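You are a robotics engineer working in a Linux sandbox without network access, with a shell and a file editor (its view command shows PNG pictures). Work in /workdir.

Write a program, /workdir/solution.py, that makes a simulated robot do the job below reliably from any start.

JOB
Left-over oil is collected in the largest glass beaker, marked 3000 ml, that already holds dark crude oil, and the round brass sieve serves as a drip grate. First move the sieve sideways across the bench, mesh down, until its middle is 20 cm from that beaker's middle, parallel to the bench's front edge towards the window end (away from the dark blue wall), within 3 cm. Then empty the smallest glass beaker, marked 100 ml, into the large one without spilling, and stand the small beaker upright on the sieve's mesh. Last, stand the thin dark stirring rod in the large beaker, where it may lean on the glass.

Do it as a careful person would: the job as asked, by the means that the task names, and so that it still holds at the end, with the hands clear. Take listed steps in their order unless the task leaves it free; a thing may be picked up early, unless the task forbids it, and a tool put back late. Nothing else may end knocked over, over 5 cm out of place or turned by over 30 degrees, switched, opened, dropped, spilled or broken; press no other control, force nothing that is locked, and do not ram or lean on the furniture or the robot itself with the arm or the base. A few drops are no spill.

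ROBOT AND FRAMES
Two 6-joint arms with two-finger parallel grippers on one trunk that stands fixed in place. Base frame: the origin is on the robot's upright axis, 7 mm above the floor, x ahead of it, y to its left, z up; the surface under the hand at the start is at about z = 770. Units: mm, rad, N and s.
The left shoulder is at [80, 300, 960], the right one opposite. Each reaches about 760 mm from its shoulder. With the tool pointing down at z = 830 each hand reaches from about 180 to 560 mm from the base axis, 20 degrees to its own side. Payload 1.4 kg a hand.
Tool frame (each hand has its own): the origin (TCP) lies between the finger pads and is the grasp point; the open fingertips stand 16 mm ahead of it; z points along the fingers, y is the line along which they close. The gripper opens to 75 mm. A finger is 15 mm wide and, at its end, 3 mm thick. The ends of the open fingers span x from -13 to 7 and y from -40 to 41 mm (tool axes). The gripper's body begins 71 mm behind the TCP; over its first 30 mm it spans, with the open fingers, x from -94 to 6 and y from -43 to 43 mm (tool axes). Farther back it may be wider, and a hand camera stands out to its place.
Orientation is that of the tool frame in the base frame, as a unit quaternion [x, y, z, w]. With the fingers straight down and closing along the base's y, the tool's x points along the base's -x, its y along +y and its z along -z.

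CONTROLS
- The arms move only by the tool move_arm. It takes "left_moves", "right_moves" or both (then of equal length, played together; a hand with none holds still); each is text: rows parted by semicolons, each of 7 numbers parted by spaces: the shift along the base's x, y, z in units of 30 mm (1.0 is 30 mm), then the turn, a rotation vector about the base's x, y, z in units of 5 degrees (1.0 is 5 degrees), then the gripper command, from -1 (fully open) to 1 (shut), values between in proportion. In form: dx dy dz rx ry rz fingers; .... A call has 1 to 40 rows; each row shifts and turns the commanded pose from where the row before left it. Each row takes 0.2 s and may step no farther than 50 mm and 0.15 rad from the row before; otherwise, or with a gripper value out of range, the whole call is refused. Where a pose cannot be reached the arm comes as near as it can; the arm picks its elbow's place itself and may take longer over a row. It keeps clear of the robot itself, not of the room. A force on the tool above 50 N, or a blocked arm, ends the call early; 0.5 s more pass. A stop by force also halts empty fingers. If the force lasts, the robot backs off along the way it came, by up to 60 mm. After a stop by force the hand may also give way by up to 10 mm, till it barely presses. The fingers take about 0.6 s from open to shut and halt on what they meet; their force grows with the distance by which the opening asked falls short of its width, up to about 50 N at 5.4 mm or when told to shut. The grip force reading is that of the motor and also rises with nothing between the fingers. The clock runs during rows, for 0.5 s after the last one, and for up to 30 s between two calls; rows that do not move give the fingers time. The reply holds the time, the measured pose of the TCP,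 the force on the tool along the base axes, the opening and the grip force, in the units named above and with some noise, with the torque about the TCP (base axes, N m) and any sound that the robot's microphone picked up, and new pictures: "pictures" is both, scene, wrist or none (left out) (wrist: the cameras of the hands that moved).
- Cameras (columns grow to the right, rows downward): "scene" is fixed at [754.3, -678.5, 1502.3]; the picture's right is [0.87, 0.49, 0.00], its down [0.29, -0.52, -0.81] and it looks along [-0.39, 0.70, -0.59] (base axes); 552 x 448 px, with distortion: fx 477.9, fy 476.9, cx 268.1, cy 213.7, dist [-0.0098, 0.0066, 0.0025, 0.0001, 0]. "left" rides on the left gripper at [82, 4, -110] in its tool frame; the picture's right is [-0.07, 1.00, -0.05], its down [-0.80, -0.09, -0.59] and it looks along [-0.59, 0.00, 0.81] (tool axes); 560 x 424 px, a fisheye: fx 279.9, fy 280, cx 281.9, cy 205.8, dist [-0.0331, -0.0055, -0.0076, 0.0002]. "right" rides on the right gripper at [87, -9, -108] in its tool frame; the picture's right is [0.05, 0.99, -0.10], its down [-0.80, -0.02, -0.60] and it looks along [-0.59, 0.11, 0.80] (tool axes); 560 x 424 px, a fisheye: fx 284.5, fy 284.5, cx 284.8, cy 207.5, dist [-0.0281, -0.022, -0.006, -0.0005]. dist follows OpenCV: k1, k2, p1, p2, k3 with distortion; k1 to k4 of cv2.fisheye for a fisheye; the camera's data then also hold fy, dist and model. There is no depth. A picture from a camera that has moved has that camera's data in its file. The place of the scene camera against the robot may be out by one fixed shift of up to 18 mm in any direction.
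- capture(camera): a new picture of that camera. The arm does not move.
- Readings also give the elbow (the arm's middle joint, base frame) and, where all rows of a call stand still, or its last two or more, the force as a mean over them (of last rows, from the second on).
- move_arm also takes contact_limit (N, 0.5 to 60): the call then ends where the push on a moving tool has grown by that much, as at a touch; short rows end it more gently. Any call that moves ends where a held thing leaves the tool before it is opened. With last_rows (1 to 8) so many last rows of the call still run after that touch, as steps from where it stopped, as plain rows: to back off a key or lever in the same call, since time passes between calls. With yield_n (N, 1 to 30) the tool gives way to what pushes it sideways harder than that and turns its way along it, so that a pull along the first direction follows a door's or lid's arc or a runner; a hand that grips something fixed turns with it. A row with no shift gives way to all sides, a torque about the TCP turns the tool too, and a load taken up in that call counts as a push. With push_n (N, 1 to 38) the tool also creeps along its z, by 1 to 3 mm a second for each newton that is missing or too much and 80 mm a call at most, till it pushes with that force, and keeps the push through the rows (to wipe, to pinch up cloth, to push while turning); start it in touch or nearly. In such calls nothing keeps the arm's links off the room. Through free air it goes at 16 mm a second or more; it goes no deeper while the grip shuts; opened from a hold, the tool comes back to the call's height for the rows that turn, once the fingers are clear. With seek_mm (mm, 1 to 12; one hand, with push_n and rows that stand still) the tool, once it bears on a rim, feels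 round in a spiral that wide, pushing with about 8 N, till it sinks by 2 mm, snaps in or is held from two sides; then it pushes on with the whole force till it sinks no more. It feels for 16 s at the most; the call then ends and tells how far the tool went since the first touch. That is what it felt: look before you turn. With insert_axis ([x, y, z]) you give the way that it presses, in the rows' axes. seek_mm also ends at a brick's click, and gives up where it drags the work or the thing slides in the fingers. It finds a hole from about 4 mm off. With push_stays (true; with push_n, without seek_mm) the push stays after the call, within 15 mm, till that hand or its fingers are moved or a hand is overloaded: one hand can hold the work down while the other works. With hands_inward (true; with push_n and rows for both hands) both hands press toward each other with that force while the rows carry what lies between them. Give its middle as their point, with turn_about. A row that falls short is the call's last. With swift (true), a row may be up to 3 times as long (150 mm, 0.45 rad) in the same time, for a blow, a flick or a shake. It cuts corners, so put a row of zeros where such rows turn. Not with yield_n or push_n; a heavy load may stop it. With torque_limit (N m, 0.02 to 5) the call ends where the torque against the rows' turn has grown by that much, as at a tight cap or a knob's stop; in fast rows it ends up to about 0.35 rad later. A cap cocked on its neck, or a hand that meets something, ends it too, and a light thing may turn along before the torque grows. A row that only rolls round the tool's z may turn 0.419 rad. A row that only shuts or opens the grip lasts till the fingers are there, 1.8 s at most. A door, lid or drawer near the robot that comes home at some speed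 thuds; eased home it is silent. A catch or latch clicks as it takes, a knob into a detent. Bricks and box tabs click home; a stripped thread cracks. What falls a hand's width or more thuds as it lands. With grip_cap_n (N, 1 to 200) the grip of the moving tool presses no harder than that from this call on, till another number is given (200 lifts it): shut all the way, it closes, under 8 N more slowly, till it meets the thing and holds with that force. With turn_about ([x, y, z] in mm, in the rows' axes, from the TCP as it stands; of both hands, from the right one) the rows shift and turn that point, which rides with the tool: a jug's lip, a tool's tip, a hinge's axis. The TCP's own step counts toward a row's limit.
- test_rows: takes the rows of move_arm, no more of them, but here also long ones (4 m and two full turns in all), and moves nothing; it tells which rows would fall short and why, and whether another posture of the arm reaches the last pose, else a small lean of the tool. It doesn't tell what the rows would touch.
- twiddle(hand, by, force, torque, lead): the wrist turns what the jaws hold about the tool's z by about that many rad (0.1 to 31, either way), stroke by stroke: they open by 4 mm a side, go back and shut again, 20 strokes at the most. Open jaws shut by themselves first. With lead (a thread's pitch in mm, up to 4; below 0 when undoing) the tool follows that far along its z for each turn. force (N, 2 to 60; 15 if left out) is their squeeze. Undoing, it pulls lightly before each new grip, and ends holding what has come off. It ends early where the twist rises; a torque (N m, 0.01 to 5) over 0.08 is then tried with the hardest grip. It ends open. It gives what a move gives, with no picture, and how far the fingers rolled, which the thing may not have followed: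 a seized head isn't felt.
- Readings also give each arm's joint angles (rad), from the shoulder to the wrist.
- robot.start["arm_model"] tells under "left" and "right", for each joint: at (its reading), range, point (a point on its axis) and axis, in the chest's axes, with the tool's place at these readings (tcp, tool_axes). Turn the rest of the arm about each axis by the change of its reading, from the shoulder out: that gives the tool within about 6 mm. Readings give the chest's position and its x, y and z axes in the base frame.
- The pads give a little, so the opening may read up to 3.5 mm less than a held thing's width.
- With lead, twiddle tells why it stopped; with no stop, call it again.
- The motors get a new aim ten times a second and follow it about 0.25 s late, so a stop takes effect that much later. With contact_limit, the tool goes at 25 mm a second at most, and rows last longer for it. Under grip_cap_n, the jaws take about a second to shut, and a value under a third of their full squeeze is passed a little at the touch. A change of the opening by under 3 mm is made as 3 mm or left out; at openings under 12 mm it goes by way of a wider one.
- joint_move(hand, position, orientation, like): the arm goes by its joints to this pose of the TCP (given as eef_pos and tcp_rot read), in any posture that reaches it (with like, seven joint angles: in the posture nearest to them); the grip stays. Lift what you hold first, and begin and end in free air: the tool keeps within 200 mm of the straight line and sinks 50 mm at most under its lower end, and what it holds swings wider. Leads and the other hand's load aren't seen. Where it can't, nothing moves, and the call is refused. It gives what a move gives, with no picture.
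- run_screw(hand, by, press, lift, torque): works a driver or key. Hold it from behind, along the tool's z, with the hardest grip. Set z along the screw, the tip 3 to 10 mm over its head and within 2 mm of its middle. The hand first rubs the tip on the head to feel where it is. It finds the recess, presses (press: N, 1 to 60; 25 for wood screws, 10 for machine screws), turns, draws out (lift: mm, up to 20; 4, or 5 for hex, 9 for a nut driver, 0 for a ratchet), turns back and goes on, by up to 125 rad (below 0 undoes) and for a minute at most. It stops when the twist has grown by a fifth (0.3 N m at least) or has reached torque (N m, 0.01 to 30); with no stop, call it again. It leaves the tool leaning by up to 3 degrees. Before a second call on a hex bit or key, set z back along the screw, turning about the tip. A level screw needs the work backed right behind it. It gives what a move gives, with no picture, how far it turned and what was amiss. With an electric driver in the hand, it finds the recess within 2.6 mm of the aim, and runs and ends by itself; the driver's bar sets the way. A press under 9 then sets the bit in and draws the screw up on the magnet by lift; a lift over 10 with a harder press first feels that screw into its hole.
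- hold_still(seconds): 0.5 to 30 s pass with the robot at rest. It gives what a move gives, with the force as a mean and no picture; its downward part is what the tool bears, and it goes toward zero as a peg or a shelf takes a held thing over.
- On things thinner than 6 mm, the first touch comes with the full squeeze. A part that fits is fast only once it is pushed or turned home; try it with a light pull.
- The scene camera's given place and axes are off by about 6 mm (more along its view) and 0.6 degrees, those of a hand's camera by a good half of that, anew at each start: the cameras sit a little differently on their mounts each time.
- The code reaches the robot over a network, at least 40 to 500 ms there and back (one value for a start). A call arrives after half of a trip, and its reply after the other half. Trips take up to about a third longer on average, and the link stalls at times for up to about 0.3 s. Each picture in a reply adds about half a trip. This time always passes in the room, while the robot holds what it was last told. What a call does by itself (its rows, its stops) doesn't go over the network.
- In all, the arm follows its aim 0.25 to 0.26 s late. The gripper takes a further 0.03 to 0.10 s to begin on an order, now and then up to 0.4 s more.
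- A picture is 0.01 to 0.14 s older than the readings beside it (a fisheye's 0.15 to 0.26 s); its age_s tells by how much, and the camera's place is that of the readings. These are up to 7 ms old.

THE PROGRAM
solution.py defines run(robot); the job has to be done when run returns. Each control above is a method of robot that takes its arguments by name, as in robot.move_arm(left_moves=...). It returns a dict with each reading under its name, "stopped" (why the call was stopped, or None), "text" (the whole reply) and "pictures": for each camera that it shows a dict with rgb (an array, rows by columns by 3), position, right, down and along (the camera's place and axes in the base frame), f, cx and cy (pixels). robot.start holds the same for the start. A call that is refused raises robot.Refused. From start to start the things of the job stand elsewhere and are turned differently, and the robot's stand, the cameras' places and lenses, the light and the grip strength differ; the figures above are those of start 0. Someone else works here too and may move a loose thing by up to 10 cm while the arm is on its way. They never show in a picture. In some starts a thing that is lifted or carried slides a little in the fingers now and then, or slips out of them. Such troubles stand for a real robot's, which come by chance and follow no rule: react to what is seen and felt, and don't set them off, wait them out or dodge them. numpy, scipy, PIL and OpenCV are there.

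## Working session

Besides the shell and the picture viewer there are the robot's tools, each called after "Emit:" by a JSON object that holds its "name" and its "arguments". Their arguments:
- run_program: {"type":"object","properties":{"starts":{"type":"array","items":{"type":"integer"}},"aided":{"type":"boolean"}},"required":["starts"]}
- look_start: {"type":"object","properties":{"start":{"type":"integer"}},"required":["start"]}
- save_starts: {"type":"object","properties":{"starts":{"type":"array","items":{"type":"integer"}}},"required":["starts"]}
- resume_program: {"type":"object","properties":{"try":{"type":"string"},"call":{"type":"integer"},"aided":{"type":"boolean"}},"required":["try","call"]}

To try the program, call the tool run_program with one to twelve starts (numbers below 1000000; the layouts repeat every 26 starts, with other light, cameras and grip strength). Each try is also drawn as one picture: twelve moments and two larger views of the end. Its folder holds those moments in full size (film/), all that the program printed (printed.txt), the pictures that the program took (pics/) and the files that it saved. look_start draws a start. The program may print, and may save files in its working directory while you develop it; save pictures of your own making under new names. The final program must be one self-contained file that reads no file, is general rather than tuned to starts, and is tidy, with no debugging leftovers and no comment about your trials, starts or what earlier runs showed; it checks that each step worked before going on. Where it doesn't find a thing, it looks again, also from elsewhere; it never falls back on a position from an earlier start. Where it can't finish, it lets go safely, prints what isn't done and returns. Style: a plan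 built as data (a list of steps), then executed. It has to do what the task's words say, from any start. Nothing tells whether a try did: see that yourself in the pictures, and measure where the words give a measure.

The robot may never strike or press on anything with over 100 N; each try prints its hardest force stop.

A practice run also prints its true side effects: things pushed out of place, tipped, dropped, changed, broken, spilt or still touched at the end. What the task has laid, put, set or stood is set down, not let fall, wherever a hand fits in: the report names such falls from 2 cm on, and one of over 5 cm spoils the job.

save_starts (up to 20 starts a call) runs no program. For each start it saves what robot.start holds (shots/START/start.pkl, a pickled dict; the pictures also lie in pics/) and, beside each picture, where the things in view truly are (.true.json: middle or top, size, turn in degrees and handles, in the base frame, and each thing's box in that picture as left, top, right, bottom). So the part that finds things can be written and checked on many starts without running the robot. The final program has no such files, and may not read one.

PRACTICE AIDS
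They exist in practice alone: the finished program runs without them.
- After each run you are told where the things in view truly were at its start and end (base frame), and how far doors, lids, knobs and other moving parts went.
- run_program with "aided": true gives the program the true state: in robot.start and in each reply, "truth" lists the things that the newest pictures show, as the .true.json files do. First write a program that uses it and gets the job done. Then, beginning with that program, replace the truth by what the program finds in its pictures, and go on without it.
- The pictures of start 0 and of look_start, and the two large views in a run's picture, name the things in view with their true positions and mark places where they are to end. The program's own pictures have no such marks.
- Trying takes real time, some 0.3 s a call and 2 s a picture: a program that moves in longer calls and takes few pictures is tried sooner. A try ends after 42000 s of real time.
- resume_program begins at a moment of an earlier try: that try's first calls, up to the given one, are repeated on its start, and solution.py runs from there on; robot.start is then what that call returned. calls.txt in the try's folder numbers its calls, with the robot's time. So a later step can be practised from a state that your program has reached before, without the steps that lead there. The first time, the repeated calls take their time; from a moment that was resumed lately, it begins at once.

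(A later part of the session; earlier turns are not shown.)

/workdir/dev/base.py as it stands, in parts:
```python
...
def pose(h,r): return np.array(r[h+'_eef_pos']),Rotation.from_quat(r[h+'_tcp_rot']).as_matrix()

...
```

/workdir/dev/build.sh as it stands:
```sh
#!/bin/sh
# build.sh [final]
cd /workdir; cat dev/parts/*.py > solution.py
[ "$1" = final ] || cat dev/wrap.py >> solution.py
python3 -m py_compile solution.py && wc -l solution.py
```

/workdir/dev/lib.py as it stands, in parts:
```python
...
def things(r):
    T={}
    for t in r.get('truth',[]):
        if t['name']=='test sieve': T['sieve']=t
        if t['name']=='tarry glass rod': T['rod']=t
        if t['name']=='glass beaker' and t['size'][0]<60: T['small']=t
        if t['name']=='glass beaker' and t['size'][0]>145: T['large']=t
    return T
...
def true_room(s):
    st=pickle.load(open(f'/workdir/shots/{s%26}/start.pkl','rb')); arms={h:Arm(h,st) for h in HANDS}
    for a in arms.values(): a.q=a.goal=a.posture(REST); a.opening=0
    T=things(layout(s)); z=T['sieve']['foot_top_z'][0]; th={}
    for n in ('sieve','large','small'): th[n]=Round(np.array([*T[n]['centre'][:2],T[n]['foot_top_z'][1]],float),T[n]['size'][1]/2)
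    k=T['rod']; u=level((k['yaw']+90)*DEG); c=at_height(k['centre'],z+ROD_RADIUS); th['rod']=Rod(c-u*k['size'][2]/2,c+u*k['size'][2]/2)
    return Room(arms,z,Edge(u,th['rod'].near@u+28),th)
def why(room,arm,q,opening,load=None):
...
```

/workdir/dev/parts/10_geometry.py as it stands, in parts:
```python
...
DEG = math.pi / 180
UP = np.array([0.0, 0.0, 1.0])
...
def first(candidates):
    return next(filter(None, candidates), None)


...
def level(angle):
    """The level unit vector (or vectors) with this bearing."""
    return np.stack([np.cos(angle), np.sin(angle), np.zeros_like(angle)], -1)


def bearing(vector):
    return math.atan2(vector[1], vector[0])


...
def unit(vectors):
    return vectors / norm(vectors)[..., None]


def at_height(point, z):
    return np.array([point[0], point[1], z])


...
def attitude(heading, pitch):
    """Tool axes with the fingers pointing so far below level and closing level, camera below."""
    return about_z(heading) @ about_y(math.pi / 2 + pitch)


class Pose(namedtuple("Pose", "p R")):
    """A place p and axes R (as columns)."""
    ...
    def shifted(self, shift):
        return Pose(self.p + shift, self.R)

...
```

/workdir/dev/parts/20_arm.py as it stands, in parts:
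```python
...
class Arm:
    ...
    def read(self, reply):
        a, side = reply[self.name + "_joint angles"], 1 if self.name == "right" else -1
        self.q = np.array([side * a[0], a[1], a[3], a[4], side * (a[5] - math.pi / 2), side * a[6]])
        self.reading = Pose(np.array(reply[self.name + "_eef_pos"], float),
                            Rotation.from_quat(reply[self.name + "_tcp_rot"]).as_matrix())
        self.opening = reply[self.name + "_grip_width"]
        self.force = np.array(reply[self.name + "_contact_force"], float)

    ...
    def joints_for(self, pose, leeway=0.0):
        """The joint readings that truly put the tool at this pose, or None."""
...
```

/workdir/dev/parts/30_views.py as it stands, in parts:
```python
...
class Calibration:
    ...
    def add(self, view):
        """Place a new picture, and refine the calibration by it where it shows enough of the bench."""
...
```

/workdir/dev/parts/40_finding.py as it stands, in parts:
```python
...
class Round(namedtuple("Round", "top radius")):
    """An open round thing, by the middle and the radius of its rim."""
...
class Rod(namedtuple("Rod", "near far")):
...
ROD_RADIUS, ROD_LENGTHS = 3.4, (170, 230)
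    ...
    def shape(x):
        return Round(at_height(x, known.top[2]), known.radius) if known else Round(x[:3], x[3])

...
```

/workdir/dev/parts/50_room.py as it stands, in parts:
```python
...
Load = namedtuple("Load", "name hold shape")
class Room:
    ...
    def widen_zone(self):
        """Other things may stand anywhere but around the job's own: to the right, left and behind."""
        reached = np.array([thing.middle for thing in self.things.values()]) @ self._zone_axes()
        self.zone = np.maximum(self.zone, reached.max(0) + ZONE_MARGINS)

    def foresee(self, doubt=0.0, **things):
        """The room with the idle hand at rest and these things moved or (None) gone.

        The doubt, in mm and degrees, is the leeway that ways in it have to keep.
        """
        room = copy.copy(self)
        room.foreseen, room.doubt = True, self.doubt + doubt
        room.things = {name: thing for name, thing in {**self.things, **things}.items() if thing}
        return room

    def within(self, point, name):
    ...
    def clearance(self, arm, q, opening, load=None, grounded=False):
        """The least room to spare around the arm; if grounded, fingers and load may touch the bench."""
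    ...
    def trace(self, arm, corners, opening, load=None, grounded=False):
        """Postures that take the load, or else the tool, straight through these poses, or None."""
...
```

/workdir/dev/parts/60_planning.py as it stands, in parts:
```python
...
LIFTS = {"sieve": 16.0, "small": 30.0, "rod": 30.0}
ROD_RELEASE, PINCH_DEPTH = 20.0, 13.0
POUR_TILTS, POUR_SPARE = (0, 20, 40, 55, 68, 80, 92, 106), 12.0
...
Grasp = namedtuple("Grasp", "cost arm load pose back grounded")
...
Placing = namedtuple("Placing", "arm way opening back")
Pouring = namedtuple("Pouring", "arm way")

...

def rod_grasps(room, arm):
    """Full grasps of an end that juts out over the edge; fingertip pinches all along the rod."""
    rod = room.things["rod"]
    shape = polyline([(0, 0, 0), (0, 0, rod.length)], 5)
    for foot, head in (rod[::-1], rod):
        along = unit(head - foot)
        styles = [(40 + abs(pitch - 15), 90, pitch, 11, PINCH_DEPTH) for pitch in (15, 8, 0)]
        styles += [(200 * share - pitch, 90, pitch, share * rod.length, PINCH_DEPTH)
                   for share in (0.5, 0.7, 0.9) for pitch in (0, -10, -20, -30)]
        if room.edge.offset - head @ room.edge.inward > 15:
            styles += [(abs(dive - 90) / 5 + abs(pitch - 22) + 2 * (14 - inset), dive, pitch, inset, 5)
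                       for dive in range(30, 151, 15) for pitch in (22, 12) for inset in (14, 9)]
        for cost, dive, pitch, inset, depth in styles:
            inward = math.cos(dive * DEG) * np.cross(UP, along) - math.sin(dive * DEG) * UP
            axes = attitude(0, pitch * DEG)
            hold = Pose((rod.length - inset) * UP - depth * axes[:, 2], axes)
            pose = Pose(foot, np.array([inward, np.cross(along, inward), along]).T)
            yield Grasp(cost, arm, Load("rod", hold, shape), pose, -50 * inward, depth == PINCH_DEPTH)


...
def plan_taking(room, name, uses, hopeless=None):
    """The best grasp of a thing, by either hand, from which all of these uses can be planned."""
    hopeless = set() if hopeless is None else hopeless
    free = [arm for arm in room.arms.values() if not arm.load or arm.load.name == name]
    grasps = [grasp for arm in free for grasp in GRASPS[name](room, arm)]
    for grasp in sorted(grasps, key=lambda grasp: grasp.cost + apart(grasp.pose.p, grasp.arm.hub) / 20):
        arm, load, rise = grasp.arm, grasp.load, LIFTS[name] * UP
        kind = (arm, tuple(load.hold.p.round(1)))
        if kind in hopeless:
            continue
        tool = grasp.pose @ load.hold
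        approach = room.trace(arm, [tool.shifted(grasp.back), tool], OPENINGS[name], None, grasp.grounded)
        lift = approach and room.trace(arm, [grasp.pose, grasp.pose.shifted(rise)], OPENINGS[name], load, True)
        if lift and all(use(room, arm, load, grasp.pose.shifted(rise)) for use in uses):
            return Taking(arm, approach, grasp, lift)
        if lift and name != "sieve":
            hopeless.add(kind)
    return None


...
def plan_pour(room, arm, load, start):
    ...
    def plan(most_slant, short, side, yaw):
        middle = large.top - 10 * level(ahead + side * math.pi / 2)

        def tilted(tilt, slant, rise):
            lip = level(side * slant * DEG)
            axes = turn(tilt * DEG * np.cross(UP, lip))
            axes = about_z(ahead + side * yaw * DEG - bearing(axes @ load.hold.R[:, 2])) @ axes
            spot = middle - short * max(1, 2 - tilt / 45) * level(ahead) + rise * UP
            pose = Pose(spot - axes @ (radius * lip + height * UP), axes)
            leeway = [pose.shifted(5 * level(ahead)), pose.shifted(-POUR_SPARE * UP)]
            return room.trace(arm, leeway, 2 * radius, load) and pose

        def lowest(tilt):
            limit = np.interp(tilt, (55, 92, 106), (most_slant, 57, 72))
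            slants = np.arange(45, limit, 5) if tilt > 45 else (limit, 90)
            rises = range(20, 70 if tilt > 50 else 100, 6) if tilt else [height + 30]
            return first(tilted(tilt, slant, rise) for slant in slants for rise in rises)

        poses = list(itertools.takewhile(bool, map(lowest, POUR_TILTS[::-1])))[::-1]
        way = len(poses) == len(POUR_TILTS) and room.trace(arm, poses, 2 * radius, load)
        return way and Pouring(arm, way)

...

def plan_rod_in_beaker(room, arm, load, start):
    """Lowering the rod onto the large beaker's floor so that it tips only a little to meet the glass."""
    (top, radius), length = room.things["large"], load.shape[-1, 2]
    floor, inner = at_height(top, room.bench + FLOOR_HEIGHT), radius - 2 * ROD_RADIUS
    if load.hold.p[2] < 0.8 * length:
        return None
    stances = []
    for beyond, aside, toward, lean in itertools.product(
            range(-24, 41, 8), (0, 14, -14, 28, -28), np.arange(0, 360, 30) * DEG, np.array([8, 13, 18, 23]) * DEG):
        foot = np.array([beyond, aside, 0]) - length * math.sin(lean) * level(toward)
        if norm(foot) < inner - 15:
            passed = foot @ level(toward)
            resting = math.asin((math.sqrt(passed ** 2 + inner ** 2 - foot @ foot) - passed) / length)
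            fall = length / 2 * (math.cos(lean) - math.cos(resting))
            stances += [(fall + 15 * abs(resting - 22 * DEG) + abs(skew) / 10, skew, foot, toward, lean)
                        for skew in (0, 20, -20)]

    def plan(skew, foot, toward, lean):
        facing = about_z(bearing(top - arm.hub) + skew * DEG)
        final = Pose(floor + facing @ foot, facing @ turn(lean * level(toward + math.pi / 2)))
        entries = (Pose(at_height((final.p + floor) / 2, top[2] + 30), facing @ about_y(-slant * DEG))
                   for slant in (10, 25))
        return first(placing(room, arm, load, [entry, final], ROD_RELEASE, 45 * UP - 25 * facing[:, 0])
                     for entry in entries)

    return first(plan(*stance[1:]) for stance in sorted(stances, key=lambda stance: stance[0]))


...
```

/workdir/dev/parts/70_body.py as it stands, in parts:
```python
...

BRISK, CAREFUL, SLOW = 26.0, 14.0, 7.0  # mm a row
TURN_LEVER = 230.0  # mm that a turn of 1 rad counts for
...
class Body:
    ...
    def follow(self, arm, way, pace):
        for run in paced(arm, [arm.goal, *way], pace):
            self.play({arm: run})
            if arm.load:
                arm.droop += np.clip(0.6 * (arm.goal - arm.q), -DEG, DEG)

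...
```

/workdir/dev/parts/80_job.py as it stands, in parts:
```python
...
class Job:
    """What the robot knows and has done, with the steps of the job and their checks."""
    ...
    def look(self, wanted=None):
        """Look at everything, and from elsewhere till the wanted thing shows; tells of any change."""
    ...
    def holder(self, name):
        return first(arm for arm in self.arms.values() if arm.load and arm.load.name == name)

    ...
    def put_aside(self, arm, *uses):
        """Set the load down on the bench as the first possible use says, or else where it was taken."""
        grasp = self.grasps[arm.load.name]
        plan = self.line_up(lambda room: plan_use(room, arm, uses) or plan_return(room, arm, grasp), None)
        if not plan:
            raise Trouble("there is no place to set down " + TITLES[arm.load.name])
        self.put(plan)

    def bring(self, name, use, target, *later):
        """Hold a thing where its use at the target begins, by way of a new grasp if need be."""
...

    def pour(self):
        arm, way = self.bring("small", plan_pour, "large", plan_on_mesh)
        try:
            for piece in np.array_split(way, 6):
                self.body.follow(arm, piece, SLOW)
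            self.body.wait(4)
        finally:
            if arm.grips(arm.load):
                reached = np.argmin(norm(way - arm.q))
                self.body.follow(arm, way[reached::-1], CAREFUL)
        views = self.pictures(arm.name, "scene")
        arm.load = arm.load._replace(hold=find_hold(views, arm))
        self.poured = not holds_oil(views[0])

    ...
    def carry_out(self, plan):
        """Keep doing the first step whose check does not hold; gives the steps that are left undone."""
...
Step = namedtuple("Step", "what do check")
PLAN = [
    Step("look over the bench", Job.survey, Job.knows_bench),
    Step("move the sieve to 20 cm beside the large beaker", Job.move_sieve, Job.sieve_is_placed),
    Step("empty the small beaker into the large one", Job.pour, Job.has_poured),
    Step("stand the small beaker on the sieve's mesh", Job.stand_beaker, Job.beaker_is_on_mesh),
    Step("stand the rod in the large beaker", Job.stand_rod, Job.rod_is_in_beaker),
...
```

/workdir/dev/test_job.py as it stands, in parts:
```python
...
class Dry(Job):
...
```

```bash
cd /workdir && export OMP_NUM_THREADS=1 OPENBLAS_NUM_THREADS=1 && cp -r dev/parts /tmp/parts_before_rake && python3 - <<'E'
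p='/workdir/dev/parts/60_planning.py'; s=open(p).read()
s=s.replace('Pouring = namedtuple("Pouring", "arm way")','Stroke = namedtuple("Stroke", "arm way")').replace('Pouring(arm, way)','Stroke(arm, way)')
s=s.replace('''def rod_grasps(room, arm):''','''def level_rod(foot, along, dive):
    """The axes of a level rod that the fingers come at from its side, diving by so many degrees."""
    inward = math.cos(dive * DEG) * np.cross(UP, along) - math.sin(dive * DEG) * UP
    return Pose(foot, np.array([inward, np.cross(along, inward), along]).T)


def rod_grasps(room, arm):''')
s=s.replace('''            inward = math.cos(dive * DEG) * np.cross(UP, along) - math.sin(dive * DEG) * UP
            axes = attitude(0, pitch * DEG)
''','''            axes, pose = attitude(0, pitch * DEG), level_rod(foot, unit(head - foot), dive)
''').replace('''            pose = Pose(foot, np.array([inward, np.cross(along, inward), along]).T)
            yield Grasp(cost, arm, Load("rod", hold, shape), pose, -50 * inward,''','''            yield Grasp(cost, arm, Load("rod", hold, shape), pose, -50 * pose.R[:, 0],''').replace('''        along = unit(head - foot)
''','')
s=s.replace('''    free = [arm for arm in room.arms.values() if not arm.load or arm.load.name == name]
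    grasps = [grasp for arm in free for''','''    grasps = [grasp for arm in room.arms.values() for''')
s=s.replace('''def plan_rod_in_beaker(''','''def plan_raking(room, arm, load, start):
    """Drawing the small beaker into reach with the level rod, low behind it so that it cannot tip."""
    (top, radius), length = room.things["small"], load.shape[-1, 2]
    ahead, cleared = bearing(top - arm.hub), room.foresee(small=None)
    if load.hold.p[2] < 0.8 * length:
        return None

    def plan(stroke, slant, side, dive):
        outward, pull = level(ahead + side * np.array([slant, slant + 90]) * DEG)
        tip = at_height(top, room.bench + RAKE_HEIGHT) + 35 * outward - (radius + ROD_RADIUS) * pull
        touch = level_rod(tip, -outward, dive)
        poses = [touch.shifted(drawn * pull + rise * UP)
                 for drawn, rise in ((-16, 80), (-16, 0), (stroke, 0), (stroke - 20, 0), (stroke - 20, 80))]
        later = room.foresee(4.0, small=Round(top + (stroke - 8) * pull, radius))
        way = room.trace(arm, poses[:2], 2 * ROD_RADIUS, load) and cleared.trace(arm, poses, 2 * ROD_RADIUS, load)
        return way and plan_taking(later, "small", []) and Stroke(arm, way)

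    styles = itertools.product((50, 70, 90, 110), range(80, 29, -10), (1, -1), range(30, 151, 15))
    return first(itertools.starmap(plan, styles))


def plan_rod_in_beaker(''')
s=s.replace("ROD_RELEASE, PINCH_DEPTH = 20.0, 13.0","ROD_RELEASE, PINCH_DEPTH, RAKE_HEIGHT = 20.0, 13.0, 17.0")
open(p,'w').write(s)
p='/workdir/dev/parts/80_job.py'; s=open(p).read()
s=s.replace('''    def pour(self):''','''    def rake_beaker(self):
        arm, way = self.bring("rod", plan_raking, "small")
        self.unseen.add("small")
        for piece in np.array_split(way, 6):
            self.body.follow(arm, piece, GENTLE)
        self.look("small")
        self.put_aside(arm)

    def beaker_is_in_reach(self):
        return self.poured or self.holder("small") or plan_taking(self.room.foresee(), "small", [])

    def pour(self):''')
s=s.replace('''    Step("empty the small''','''    Step("get the small beaker within reach", Job.rake_beaker, Job.beaker_is_in_reach),
    Step("empty the small''')
open(p,'w').write(s)
p='/workdir/dev/parts/70_body.py'; s=open(p).read()
s=s.replace("BRISK, CAREFUL, SLOW = 26.0, 14.0, 7.0","BRISK, CAREFUL, SLOW, GENTLE = 26.0, 14.0, 7.0, 4.0"); open(p,'w').write(s)
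E
cat > dev/t8.py <<'E'
import sys; sys.path.insert(0,'/workdir/dev')
from test_job import *
E=pickle.load(open('/tmp/e10.pkl','rb')); room=true_room(10)
for h,a in room.arms.items(): a.errors,a.camera=E[h]
j=Dry(room); t0=time.time(); print(len(j.carry_out(PLAN[:2]))); s0=room.things['small'].top
t=plan_taking(room.foresee(),'rod',[plan_raking]); print(t and (t.arm.name,t.grasp.cost,t.way[-1]/DEG),time.time()-t0)
if t:
    w=plan_raking(room.foresee(),t.arm,t.grasp.load,None).way
    for q in w[::6]: print(q/DEG,why(room,t.arm,q,7))
print(len(j.carry_out(PLAN[:3])),room.things['small'].top-s0,j.log,round(time.time()-t0))
print(len(j.carry_out(PLAN)),j.log,round(time.time()-t0))
E
timeout 560 python3 dev/t8.py
```

```text
0
None 1.0622506141662598
Trouble while trying to get the small beaker within reach: the rod cannot be brought to where it belongs.
1 [0. 0. 0.] ['siL60', 'roR-30', 'roR-30', 'roR-30'] 10
4 ['siL60', 'roR-30', 'roR-30', 'roR-30'] 10
```

```bash
cd /workdir && export OMP_NUM_THREADS=1 OPENBLAS_NUM_THREADS=1 && cat > dev/t9.py <<'E'
import sys; sys.path.insert(0,'/workdir/dev')
from test_job import *
E=pickle.load(open('/tmp/e10.pkl','rb')); room=true_room(10)
for h,a in room.arms.items(): a.errors,a.camera=E[h]
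j=Dry(room); j.carry_out(PLAN[:2]); room=room.foresee(); arm=room.arms['right']; kinds={}
for g in rod_grasps(room,arm):
    tool=g.pose@g.load.hold
    ok=room.trace(arm,[tool.shifted(g.back),tool],28,None,g.grounded)
    k=(round(math.asin(-g.load.hold.R[2,2])/DEG),round(g.load.hold.p[2]),g.grounded); kinds.setdefault(k,[g.load,0])[1]+=bool(ok)
print({k:v[1] for k,v in kinds.items()})
top,radius=room.things['small']; ahead=bearing(top-arm.hub)
for k,(load,n) in kinds.items():
  if k[1]>160 and k[0] in (22,15):
    for side in (1,-1):
        o=[]
        for slant in (70,60,50,40,30):
            outward, pull = level(ahead + side * np.array([slant, slant + 90]) * DEG); best=(-999,)
            for dive in range(15,166,5):
                P=level_rod(at_height(top, room.bench + RAKE_HEIGHT) + 35 * outward - (radius + ROD_RADIUS+16) * pull,-outward,dive)
                q=arm.joints_for(P@load.hold)
                if q is not None: best=max(best,(round(room.clearance(arm,q,7,load)),dive,*why(room,arm,q,7,load)[0][1:]))
            o.append(best)
        print(k,side,o)
E
python3 dev/t9.py | tr -d "' "
```

```text
{(15,188,True):0,(8,187,True):0,(0,185,True):0,(0,98,True):0,(-10,96,True):0,(-20,94,True):0,(-30,92,True):0,(0,59,True):0,(-10,57,True):0,(-20,54,True):0,(-30,52,True):1,(0,20,True):0,(-10,17,True):0,(-20,15,True):1,(-30,13,True):1,(22,184,False):0,(22,189,False):0,(12,183,False):0,(12,188,False):0}
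(15,188,True)1[(-999,),(-63,15,palm,bench),(-43,15,palm,bench),(-22,20,palm,bench),(-16,15,palm,bench)]
(15,188,True)-1[(-999,),(-5,150,finger,large),(-4,145,load,large),(6,140,finger,bench),(-5,150,palm,bench)]
(22,184,False)1[(-999,),(-69,15,palm,bench),(-49,15,palm,bench),(-27,15,palm,bench),(-14,20,palm,bench)]
(22,184,False)-1[(-999,),(-24,160,palm,bench),(-4,135,load,large),(0,130,finger,bench),(-12,145,palm,bench)]
(22,189,False)1[(-999,),(-71,15,palm,bench),(-51,15,palm,bench),(-29,20,palm,bench),(-13,20,palm,bench)]
(22,189,False)-1[(-999,),(-20,155,palm,bench),(-4,135,finger,large),(0,130,finger,bench),(-12,145,palm,bench)]
```

```bash
cd /workdir && export OMP_NUM_THREADS=1 OPENBLAS_NUM_THREADS=1 && sed -i 's/if k\[1\]>160 and k\[0\] in (22,15):/if k[1]<40 and n:/; s/+ 35 \* outward - (radius + ROD_RADIUS+16) \* pull,-outward,dive)/+ (30-196) * outward - (radius + ROD_RADIUS+14) * pull,outward,dive)/' dev/t9.py && sed -i 's/for pitch in (0, -10, -20, -30)\]/for pitch in (0, -10, -20, -30, -40)]/' dev/parts/60_planning.py && python3 dev/t9.py | tr -d "' "
```

```text
{(15,188,True):0,(8,187,True):0,(0,185,True):0,(0,98,True):0,(-10,96,True):0,(-20,94,True):0,(-30,92,True):0,(-40,90,True):1,(0,59,True):0,(-10,57,True):0,(-20,54,True):0,(-30,52,True):1,(-40,50,True):1,(0,20,True):0,(-10,17,True):0,(-20,15,True):1,(-30,13,True):1,(-40,11,True):1,(22,184,False):0,(22,189,False):0,(12,183,False):0,(12,188,False):0}
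(-20,15,True)1[(-999,),(-61,165,palm,bench),(-43,165,palm,bench),(-22,165,palm,bench),(0,150,finger,bench)]
(-20,15,True)-1[(-999,),(-4,30,load,large),(-3,25,finger,large),(5,40,thumb,bench),(5,40,thumb,bench)]
(-30,13,True)1[(-999,),(-61,165,palm,bench),(-43,165,palm,bench),(-22,165,palm,bench),(-1,150,finger,bench)]
(-30,13,True)-1[(-999,),(-4,35,finger,large),(-4,45,finger,large),(4,50,thumb,bench),(5,55,thumb,bench)]
(-40,11,True)1[(-999,),(-61,165,palm,bench),(-43,165,palm,bench),(-22,165,palm,bench),(-1,145,finger,bench)]
(-40,11,True)-1[(-999,),(-4,35,finger,large),(-4,50,finger,large),(4,60,thumb,bench),(5,70,thumb,bench)]
```

```bash
cd /workdir && export OMP_NUM_THREADS=1 OPENBLAS_NUM_THREADS=1 && sed -i 's/for pitch in (0, -10, -20, -30, -40)\]/for pitch in (0, -10, -20, -30)]/' dev/parts/60_planning.py && python3 - <<'E'
p='/workdir/dev/parts/60_planning.py'; s=open(p).read()
old=s[s.index("def plan_raking("):s.index("def plan_rod_in_beaker(")]
new='''def plan_raking(room, arm, load, start):
    """Drawing the small beaker into reach with the level rod, so low behind it that it cannot tip."""
    (top, radius), length = room.things["small"], load.shape[-1, 2]
    ahead, cleared = bearing(top - arm.hub), room.foresee(small=None)
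    if load.hold.p[2] > 0.2 * length:
        return None

    def plan(stroke, slant, side, dive):
        outward, pull = level(ahead + side * np.array([slant, slant + 90]) * DEG)
        contact = at_height(top, room.bench + RAKE_HEIGHT) - (radius + ROD_RADIUS) * pull
        touching = level_rod(contact - (length - 35) * outward, outward, dive)
        poses = [touching.shifted(drawn * pull + rise * UP)
                 for drawn, rise in ((-14, 75), (-14, 0), (stroke, 0), (stroke - 20, 0), (stroke - 20, 75))]
        later = room.foresee(4.0, small=Round(top + (stroke - 10) * pull, radius))
        way = room.trace(arm, poses[:2], 2 * ROD_RADIUS, load) and cleared.trace(arm, poses, 2 * ROD_RADIUS, load)
        return way and plan_taking(later, "small", []) and Stroke(arm, way)

    styles = itertools.product((50, 70, 90, 110), range(80, 29, -5), (1, -1), range(30, 151, 10))
    return first(itertools.starmap(plan, styles))


'''
open(p,'w').write(s.replace(old,new))
E
timeout 560 python3 dev/t8.py
```

```text
0
None 3.200286626815796
Trouble while trying to get the small beaker within reach: the rod cannot be brought to where it belongs.
1 [0. 0. 0.] ['siL60', 'roR-30', 'roR-30', 'roR-30'] 31
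4 ['siL60', 'roR-30', 'roR-30', 'roR-30'] 31
```

```bash
cd /workdir && export OMP_NUM_THREADS=1 OPENBLAS_NUM_THREADS=1 && head -10 dev/t9.py | grep -v '^print' > dev/t10.py && cat >> dev/t10.py <<'E'
top,radius=room.things['small']; ahead=bearing(top-arm.hub); load=kinds[(-30,13,True)][0]; cleared=room.foresee(small=None)
for slant in (45,40,35):
  outward,pull=level(ahead-np.array([slant,slant+90])*DEG)
  T=level_rod(at_height(top,room.bench+RAKE_HEIGHT)-(radius+ROD_RADIUS)*pull-161*outward,outward,50)
  print(slant,bool(room.trace(arm,[T.shifted(-14*pull+75*UP),T.shifted(-14*pull)],7,load)),end=' ')
  for st in (50,70,90):
    later=room.foresee(0,small=Round(top+(st-10)*pull,radius)); a=bool(plan_taking(later,'small',[])); later.widen_zone()
    print(st,bool(cleared.trace(arm,[T,T.shifted(st*pull)],7,load)),a,[bool(plan_taking(later.foresee(d),'small',[])) for d in (0,2,4)],end=' ')
  print()
E
python3 dev/t10.py
```

```text
45 False 50 True False [False, False, False] 70 True False [False, False, False] 90 True True [True, True, True] 
40 False 50 True False [False, False, False] 70 True False [False, False, False] 90 True False [True, False, False] 
35 True 50 True False [False, False, False] 70 True False [False, False, False] 90 True False [False, False, False] 
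```

```bash
cd /workdir && export OMP_NUM_THREADS=1 OPENBLAS_NUM_THREADS=1 && python3 - <<'E'
p='/workdir/dev/parts/60_planning.py'; s=open(p).read()
old=s[s.index("    def plan(stroke, slant, side, dive):"):s.index("def plan_rod_in_beaker(")]
new='''    def plan(stroke, slant, swing, side, dive):
        slants = np.linspace(slant, slant + swing, 5) * DEG
        outwards, pulls = level(ahead + side * slants), level(ahead + side * (slants + math.pi / 2))
        track = top + stroke / 4 * (np.cumsum(pulls, 0) - pulls)
        feet = track - (radius + ROD_RADIUS) * pulls - (length - 35) * outwards
        poses = [level_rod(at_height(foot, room.bench + RAKE_HEIGHT), outward, dive)
                 for foot, outward in zip(feet, outwards)]
        coming = [poses[0].shifted(rise * UP - 14 * pulls[0]) for rise in (75, 0)]
        leaving = [poses[-1].shifted(rise * UP - 20 * pulls[-1]) for rise in (0, 75)]
        way = (room.trace(arm, coming, 2 * ROD_RADIUS, load)
               and cleared.trace(arm, coming + poses + leaving, 2 * ROD_RADIUS, load))
        later = room.foresee(small=Round(track[-1] - 12 * pulls[-1], radius))
        return way and plan_taking(later, "small", []) and Stroke(arm, way)

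    styles = itertools.product((50, 65, 80, 95, 110), range(70, 29, -5), (30, 20, 10), (1, -1), range(30, 151, 10))
    return first(itertools.starmap(plan, styles))


'''
open(p,'w').write(s.replace(old,new))
p='/workdir/dev/parts/50_room.py'; s=open(p).read()
s=s.replace('''.items() if thing}
        return room''','''.items() if thing}
        room.widen_zone()
        return room'''); open(p,'w').write(s)
E
cat > dev/t8.py <<'E'
import sys; sys.path.insert(0,'/workdir/dev')
from test_job import *
E=pickle.load(open('/tmp/e10.pkl','rb')); room=true_room(10)
for h,a in room.arms.items(): a.errors,a.camera=E[h]
j=Dry(room); t0=time.time(); print(len(j.carry_out(PLAN[:2]))); s0=room.things['small'].top
pt=lib.plan_taking; last={}
def spy(r,n,u,*a):
    t=pt(r,n,u,*a)
    if t and n=='small': last['s']=r.things['small']
    return t
lib.plan_taking=spy
t=pt(room.foresee(),'rod',[plan_raking]); print(t and (t.arm.name,t.grasp.cost,t.way[-1]/DEG),time.time()-t0)
if t:
    w=plan_raking(room.foresee(),t.arm,t.grasp.load,None).way
    for q in w[::6]: print(q/DEG,why(room,t.arm,q,7))
    j.rake_beaker(); room.things['small']=last['s']; room.widen_zone(); print(room.things['small'].top-s0)
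    print(len(j.carry_out(PLAN)),j.log,round(time.time()-t0))
E
timeout 560 python3 dev/t8.py
```

```text
0
('right', 200.0, array([21.8, 66.8, 41.2, 52.4, -6.7, -9.5])) 2.3954548835754395
[ 24.7  67.8  47.7   3.3 -18.6  74.9] [(12, 'finger', 'large'), (17, 'thumb', 'large')]
[ 24.7  72.1  49.5  -2.8 -18.6  74.9] [(12, 'finger', 'large'), (17, 'thumb', 'large')]
[ 23.7  72.6  55.8  -9.4 -19.5  74.4] [(9, 'thumb', 'bench'), (14, 'palm', 'bench')]
[ 28.1  67.3  67.5 -17.3   4.2  87.4] [(9, 'thumb', 'bench'), (14, 'palm', 'bench')]
[ 30.   70.8  58.  -10.5  12.5  91.9] [(11, 'finger', 'large'), (16, 'thumb', 'bench')]
[30.  65.5 57.8 -5.  12.5 91.9] [(11, 'finger', 'large'), (16, 'thumb', 'large')]
[-34.6 -58.4   0. ]
0 ['siL60', 'roR-20', 'smR28', 'smL35', 'roL22'] 15
```

```bash
cd /workdir && dev/build.sh
```

```text
1797 solution.py
```

Emit:
{"name": "run_program", "arguments": {"starts": [114,140], "aided": true}}

```text
start 114: the program ran to its end; ended at 548 s after 305 calls; force stops 0; side effects: tar rod was dropped, not set down; picture: runs/016_start114/film.png
truly, at the start (base frame, mm): test sieve middle [539.0, 130.0, 810.0], turned -52.0 degrees; long bench filter stretch top [468.0, 337.0, 787.0], turned -52.0 degrees; glass beaker middle [775.0, -6.0, 823.0], turned 116.0 degrees; glass beaker middle [724.0, 158.0, 888.0], turned 8.0 degrees; tarry glass rod middle [636.0, -31.0, 791.0], turned -52.0 degrees; reagent bottle middle [267.0, 582.0, 878.0], turned -110.0 degrees; glass beaker middle [663.0, 602.0, 874.0], turned -82.0 degrees; middle filter stand middle [677.0, 612.0, 1113.0], turned -52.0 degrees
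truly, at the end (base frame, mm): test sieve middle [597.0, 316.0, 810.0], turned -19.0 degrees; long bench filter stretch top [468.0, 337.0, 787.0], turned -52.0 degrees; glass beaker middle [599.0, 318.0, 827.0], turned 137.0 degrees; glass beaker middle [724.0, 158.0, 888.0], turned 8.0 degrees; tarry glass rod middle [936.0, 133.0, 791.0], turned -105.0 degrees; reagent bottle middle [267.0, 582.0, 878.0], turned -110.0 degrees; separating funnel stopcock middle [495.0, 744.0, 1067.0], turned to 0.0 degrees (shut 0.0, open 90.0); filter funnel middle [658.0, 600.0, 1118.0], turned -52.0 degrees
truly, parts that move: separating funnel stopcock turns from 0 (shut) to 90 (open) degrees: 0 at the start, 0 to 0 on the way, 0 at the end; middle filter stand ring screw turns from 0 (shut) to 360 (open) degrees: 0 at the start, 0 to 0 on the way, 0 at the end
Trouble while trying to get the small beaker within reach: the right hand feels nothing under it.
Trouble while trying to stand the rod in the large beaker: no hand can get hold of the rod.
Trouble while trying to stand the rod in the large beaker: no hand can get hold of the rod.
Trouble while trying to stand the rod in the large beaker: no hand can get hold of the rod.
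Not done: stand the rod in the large beaker.

start 140: the program ran to its end; ended at 135 s after 70 calls; force stops 0; side effects: sieve is still touched; picture: runs/016_start140/film.png
truly, at the start (base frame, mm): test sieve middle [539.0, 130.0, 810.0], turned -52.0 degrees; long bench filter stretch top [468.0, 337.0, 787.0], turned -52.0 degrees; glass beaker middle [775.0, -6.0, 823.0], turned 116.0 degrees; glass beaker middle [724.0, 158.0, 888.0], turned 8.0 degrees; tarry glass rod middle [636.0, -31.0, 791.0], turned -52.0 degrees; reagent bottle middle [267.0, 582.0, 878.0], turned -110.0 degrees; glass beaker middle [663.0, 602.0, 874.0], turned -82.0 degrees; middle filter stand middle [677.0, 612.0, 1113.0], turned -52.0 degrees; glass beaker middle [832.0, 411.0, 862.0], turned -82.0 degrees
truly, at the end (base frame, mm): test sieve middle [709.0, 342.0, 810.0], turned -21.0 degrees; long bench filter stretch top [468.0, 337.0, 787.0], turned -52.0 degrees; glass beaker middle [775.0, -6.0, 823.0], turned 116.0 degrees; glass beaker middle [724.0, 158.0, 888.0], turned 8.0 degrees; tarry glass rod middle [636.0, -31.0, 791.0], turned -52.0 degrees; glass beaker middle [857.0, 432.0, 862.0], turned -85.0 degrees; glass beaker middle [663.0, 602.0, 874.0], turned -82.0 degrees; corner filter stand middle [871.0, 442.0, 1090.0], turned -55.0 degrees; middle filter stand middle [677.0, 612.0, 1113.0], turned -52.0 degrees; glass beaker middle [520.0, 763.0, 896.0], turned -32.0 degrees; glassware carton middle [737.0, 178.0, 485.0], turned -50.0 degrees; middle filter stand ring screw middle [750.0, 670.0, 1131.0], turned to 0.0 degrees (shut 0.0, open 360.0); filter funnel middle [658.0, 600.0, 1118.0], turned -52.0 degrees; tall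 carton middle [588.0, 493.0, 423.0], turned -60.0 degrees; filter funnel middle [854.0, 432.0, 1146.0], turned -55.0 degrees
truly, parts that move: separating funnel stopcock turns from 0 (shut) to 90 (open) degrees: 0 at the start, 0 to 0 on the way, 0 at the end; corner filter stand ring screw turns from 0 (shut) to 360 (open) degrees: 0 at the start, 0 to 0 on the way, 0 at the end; middle filter stand ring screw turns from 0 (shut) to 360 (open) degrees: 0 at the start, 0 to 0 on the way, 0 at the end
Trouble while trying to move the sieve to 20 cm beside the large beaker: a move was refused: row 1 steps farther than a row can; nothing moved.
Trouble while trying to move the sieve to 20 cm beside the large beaker: a move was refused: row 1 steps farther than a row can; nothing moved.
Trouble while trying to move the sieve to 20 cm beside the large beaker: a move was refused: row 1 steps farther than a row can; nothing moved.
Trouble while trying to move the sieve to 20 cm beside the large beaker: a move was refused: row 1 steps farther than a row can; nothing moved.
Trouble while trying to let go: a move was refused: row 1 steps farther than a row can; nothing moved.
Not done: move the sieve to 20 cm beside the large beaker; get the small beaker within reach; empty the small beaker into the large one; stand the small beaker on the sieve's mesh; stand the rod in the large beaker.
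```

```bash
cd /workdir && awk -F/ '$1>=23 && $1<=56' runs/016_start140/trace.txt | grep -v ' play ' | cut -c1-170
```

```text
23/33 calib True 789.1 [787.0, 832.0]
23/33 ROOM si 0.75 [ 1 -0] la 0.72 [0 1] sm 0.79 [-1 -1] ro 0.74 [ 1 -1] edge -0.0 over -398 L 199
24/68 . l 21 [519.7 200.3 879.3] e [-0.1 1.1 -0.3] w 34.0 F [0 1 1]
28/70 LOOK sieve False si 0.64 [-0 -1] la 0.69 [ 0 -0] sm 0.69 [-1 -1] ro 0.72 [4 1]
29/74 . l 4 [519.5 198.7 879.7] e [ 1.4 -0.1 0.3] w 34.0 F [1 1 1]
30/78 . l 12 [544.5 196.3 825.6] e [ 1.5 -0.5 1. ] w 34.0 F [-3 1 2]
31/80 . l 3 [545.7 195.2 826.5] e [ 2.7 -1.6 1.9] w 4.9 F [-4 0 1]
32/82 . l 6 [537.8 197.8 829.2] e [ -5.2 1. -11.3] w 4.6 F [ 0 0 -4] T [ 5. -69. 11.] 1
32/82 TOOK sieve left pitch 50 hold [ 0. 70.1 29.4] w 4.6
36/84 LOOK large False la 0.68 [ 0 -1] sm 0.79 [-0 -1] ro 0.71 [ 3 -1] INHAND sieve [ 4. 1. -5.] tilt 1 vs 2
37/88 . l 4 [536.5 199.1 831.3] e [-6.4 2.2 -9.2] w 4.6 F [ 0 -1 -4] T [ 5. -69. 12.] 2
38/97 . l 37 [603.1 398.6 834.9] e [-9.7 1.7 -6.1] w 4.3 F [-7 -2 -2] T [ 6. -70. 13.] 3
39/105 . l 37 [684.8 392.9 830.6] e [-15.3 -31.3 -3. ] w 3.5 F [ 4 -2 5] T [ 11. -73. 12.] 0
40/106 . l 1 [686.3 403. 830.4] e [-13.8 -21.2 -3.2] w 3.5 F [-1 -5 2] T [ 11. -75. 12.] 0
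41/108 . l 1 [686.4 415.1 830.9] e [-13.7 -9.1 -2.7] w 3.5 F [ 8 -2 5] T [ 10. -75. 11.] 1
42/109 . l 1 [685.8 414.7 829.8] e [-14.3 -9.5 -3.8] w 3.5 F [ 9 -2 6] T [ 9. -75. 11.] 1
43/110 . l 1 [685.7 414.9 830. ] e [-14.3 -9.3 -0.5] w 3.5 F [-9 -5 3] T [ 9. -75. 11.] 1
44/111 . l 1 [686. 415.6 830.3] e [-13.9 -8.6 2.8] w 3.5 F [-12 -6 1] T [ 10. -76. 12.] 1
45/112 . l 1 [686.1 415.3 830.3] e [-13.8 -8.9 5.8] w 3.5 F [11 -2 4] T [ 10. -75. 12.] 1
45/112 RECOVER
49/114 LOOK None False la 0.69 [ 0 -1] sm 0.69 [-0 -1] ro 0.72 [4 0] INHAND sieve [ 1. -4. -5.] tilt 1 vs 5
49/114 RECOVER
53/118 LOOK None False la 0.70 [1 1] sm 0.70 [ 0 -0] ro 0.72 [4 0] INHAND sieve [ 1. -4. -4.] tilt 1 vs 5
53/118 RECOVER
```

```bash
cd /workdir && grep -v -e '  *\. [lr] ' -e ' play ' runs/016_start114/trace.txt | cut -c1-150 | sed -n '8,22p;38,52p'
```

```text
56/102 LOOK sieve True si 0.60 [ 1 -1] la 0.80 [ 0 -0] sm 0.70 [-0 -1] ro 0.74 [ 0 -2]
61/110 LOOK sieve False si 0.50 [ 0 -0] la 0.65 [ 1 -1] sm 0.57 [-0 -1] ro 0.73 [ 0 -2]
66/121 TOOK sieve left pitch 60 hold [ 0. 69.9 29.2] w 2.7
70/122 LOOK large False la 0.63 [ 1 -2] sm 0.60 [-0 -1] ro 0.73 [ 0 -3] INHAND sieve [-2. 2. -4.] tilt 2 vs 2
78/133 touch [599.4 313.3 3.5]
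85/143 LOOK sieve False si 0.63 [1 0] la 0.81 [-0 -1] sm 0.69 [-1 -2] ro 0.73 [ 1 -2]
90/154 LOOK rod False si 0.59 [1 1] la 0.80 [-0 -0] sm 0.74 [-1 -1] ro 0.68 [ 1 -1]
108/175 RECOVER
115/187 LOOK None False si 0.63 [1 0] la 0.65 [-1 -0] sm 0.64 [-1 -0] ro 0.73 [ 1 -1]
120/198 LOOK rod False si 0.59 [1 1] la 0.80 [-1 0] sm 0.73 [-1 -1] ro 0.67 [ 1 -0]
138/219 touch [571.5 -82.5 -8.1]
140/224 TOOK rod right pitch -20 hold [-12.2 0. 15.5] w 4.8
145/233 LOOK small False si 0.66 [0 0] la 0.55 [-0 -1] sm 0.70 [-1 -1] INHAND rod [ -8. -19. 11.] tilt 90 vs 90
156/264 LOOK small True si 0.66 [0 0] la 0.66 [-1 -1] sm 0.74 [-1 0] INHAND rod [-15. -15. 9.] tilt 89 vs 90
161/275 LOOK None False si 0.55 [0 1] la 0.80 [-1 0] sm 0.67 [-0 0] INHAND rod [ 0. 0. 21.] tilt 86 vs 90
271/491 TOOK rod left pitch 22 hold [ -4.6 0. 186.9] w 5.4
277/505 LOOK large False si 0.49 [-1 1] la 0.57 [-1 -1] sm 0.70 [-2 -0] INHAND rod [ 53. -15. 60.] tilt 76 vs 25
286/525 touch [725.9 168.6 -0.1]
287/526 SOUND heard thud, thud
293/536 STANDING None
293/536 LOOK rod True si 0.54 [-0 0] la 0.61 [-1 -0] sm 0.75 [-2 -0] ro 0.66 [-3 0]
293/536 RECOVER
297/539 LOOK None False si 0.53 [0 0] la 0.61 [-1 -0] sm 0.76 [-1 -0] ro 0.74 [-4 0]
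297/539 RECOVER
301/543 LOOK None False si 0.54 [-0 0] la 0.61 [-1 -0] sm 0.76 [-2 -0] ro 0.75 [-4 0]
301/543 RECOVER
305/547 LOOK None False si 0.53 [-0 0] la 0.61 [-1 -0] sm 0.76 [-1 -0] ro 0.74 [-4 0]
305/547 END real 1317 cpu 109 {'move_arm': 1045, 'capture': 81, 'hold_still': 84}
```

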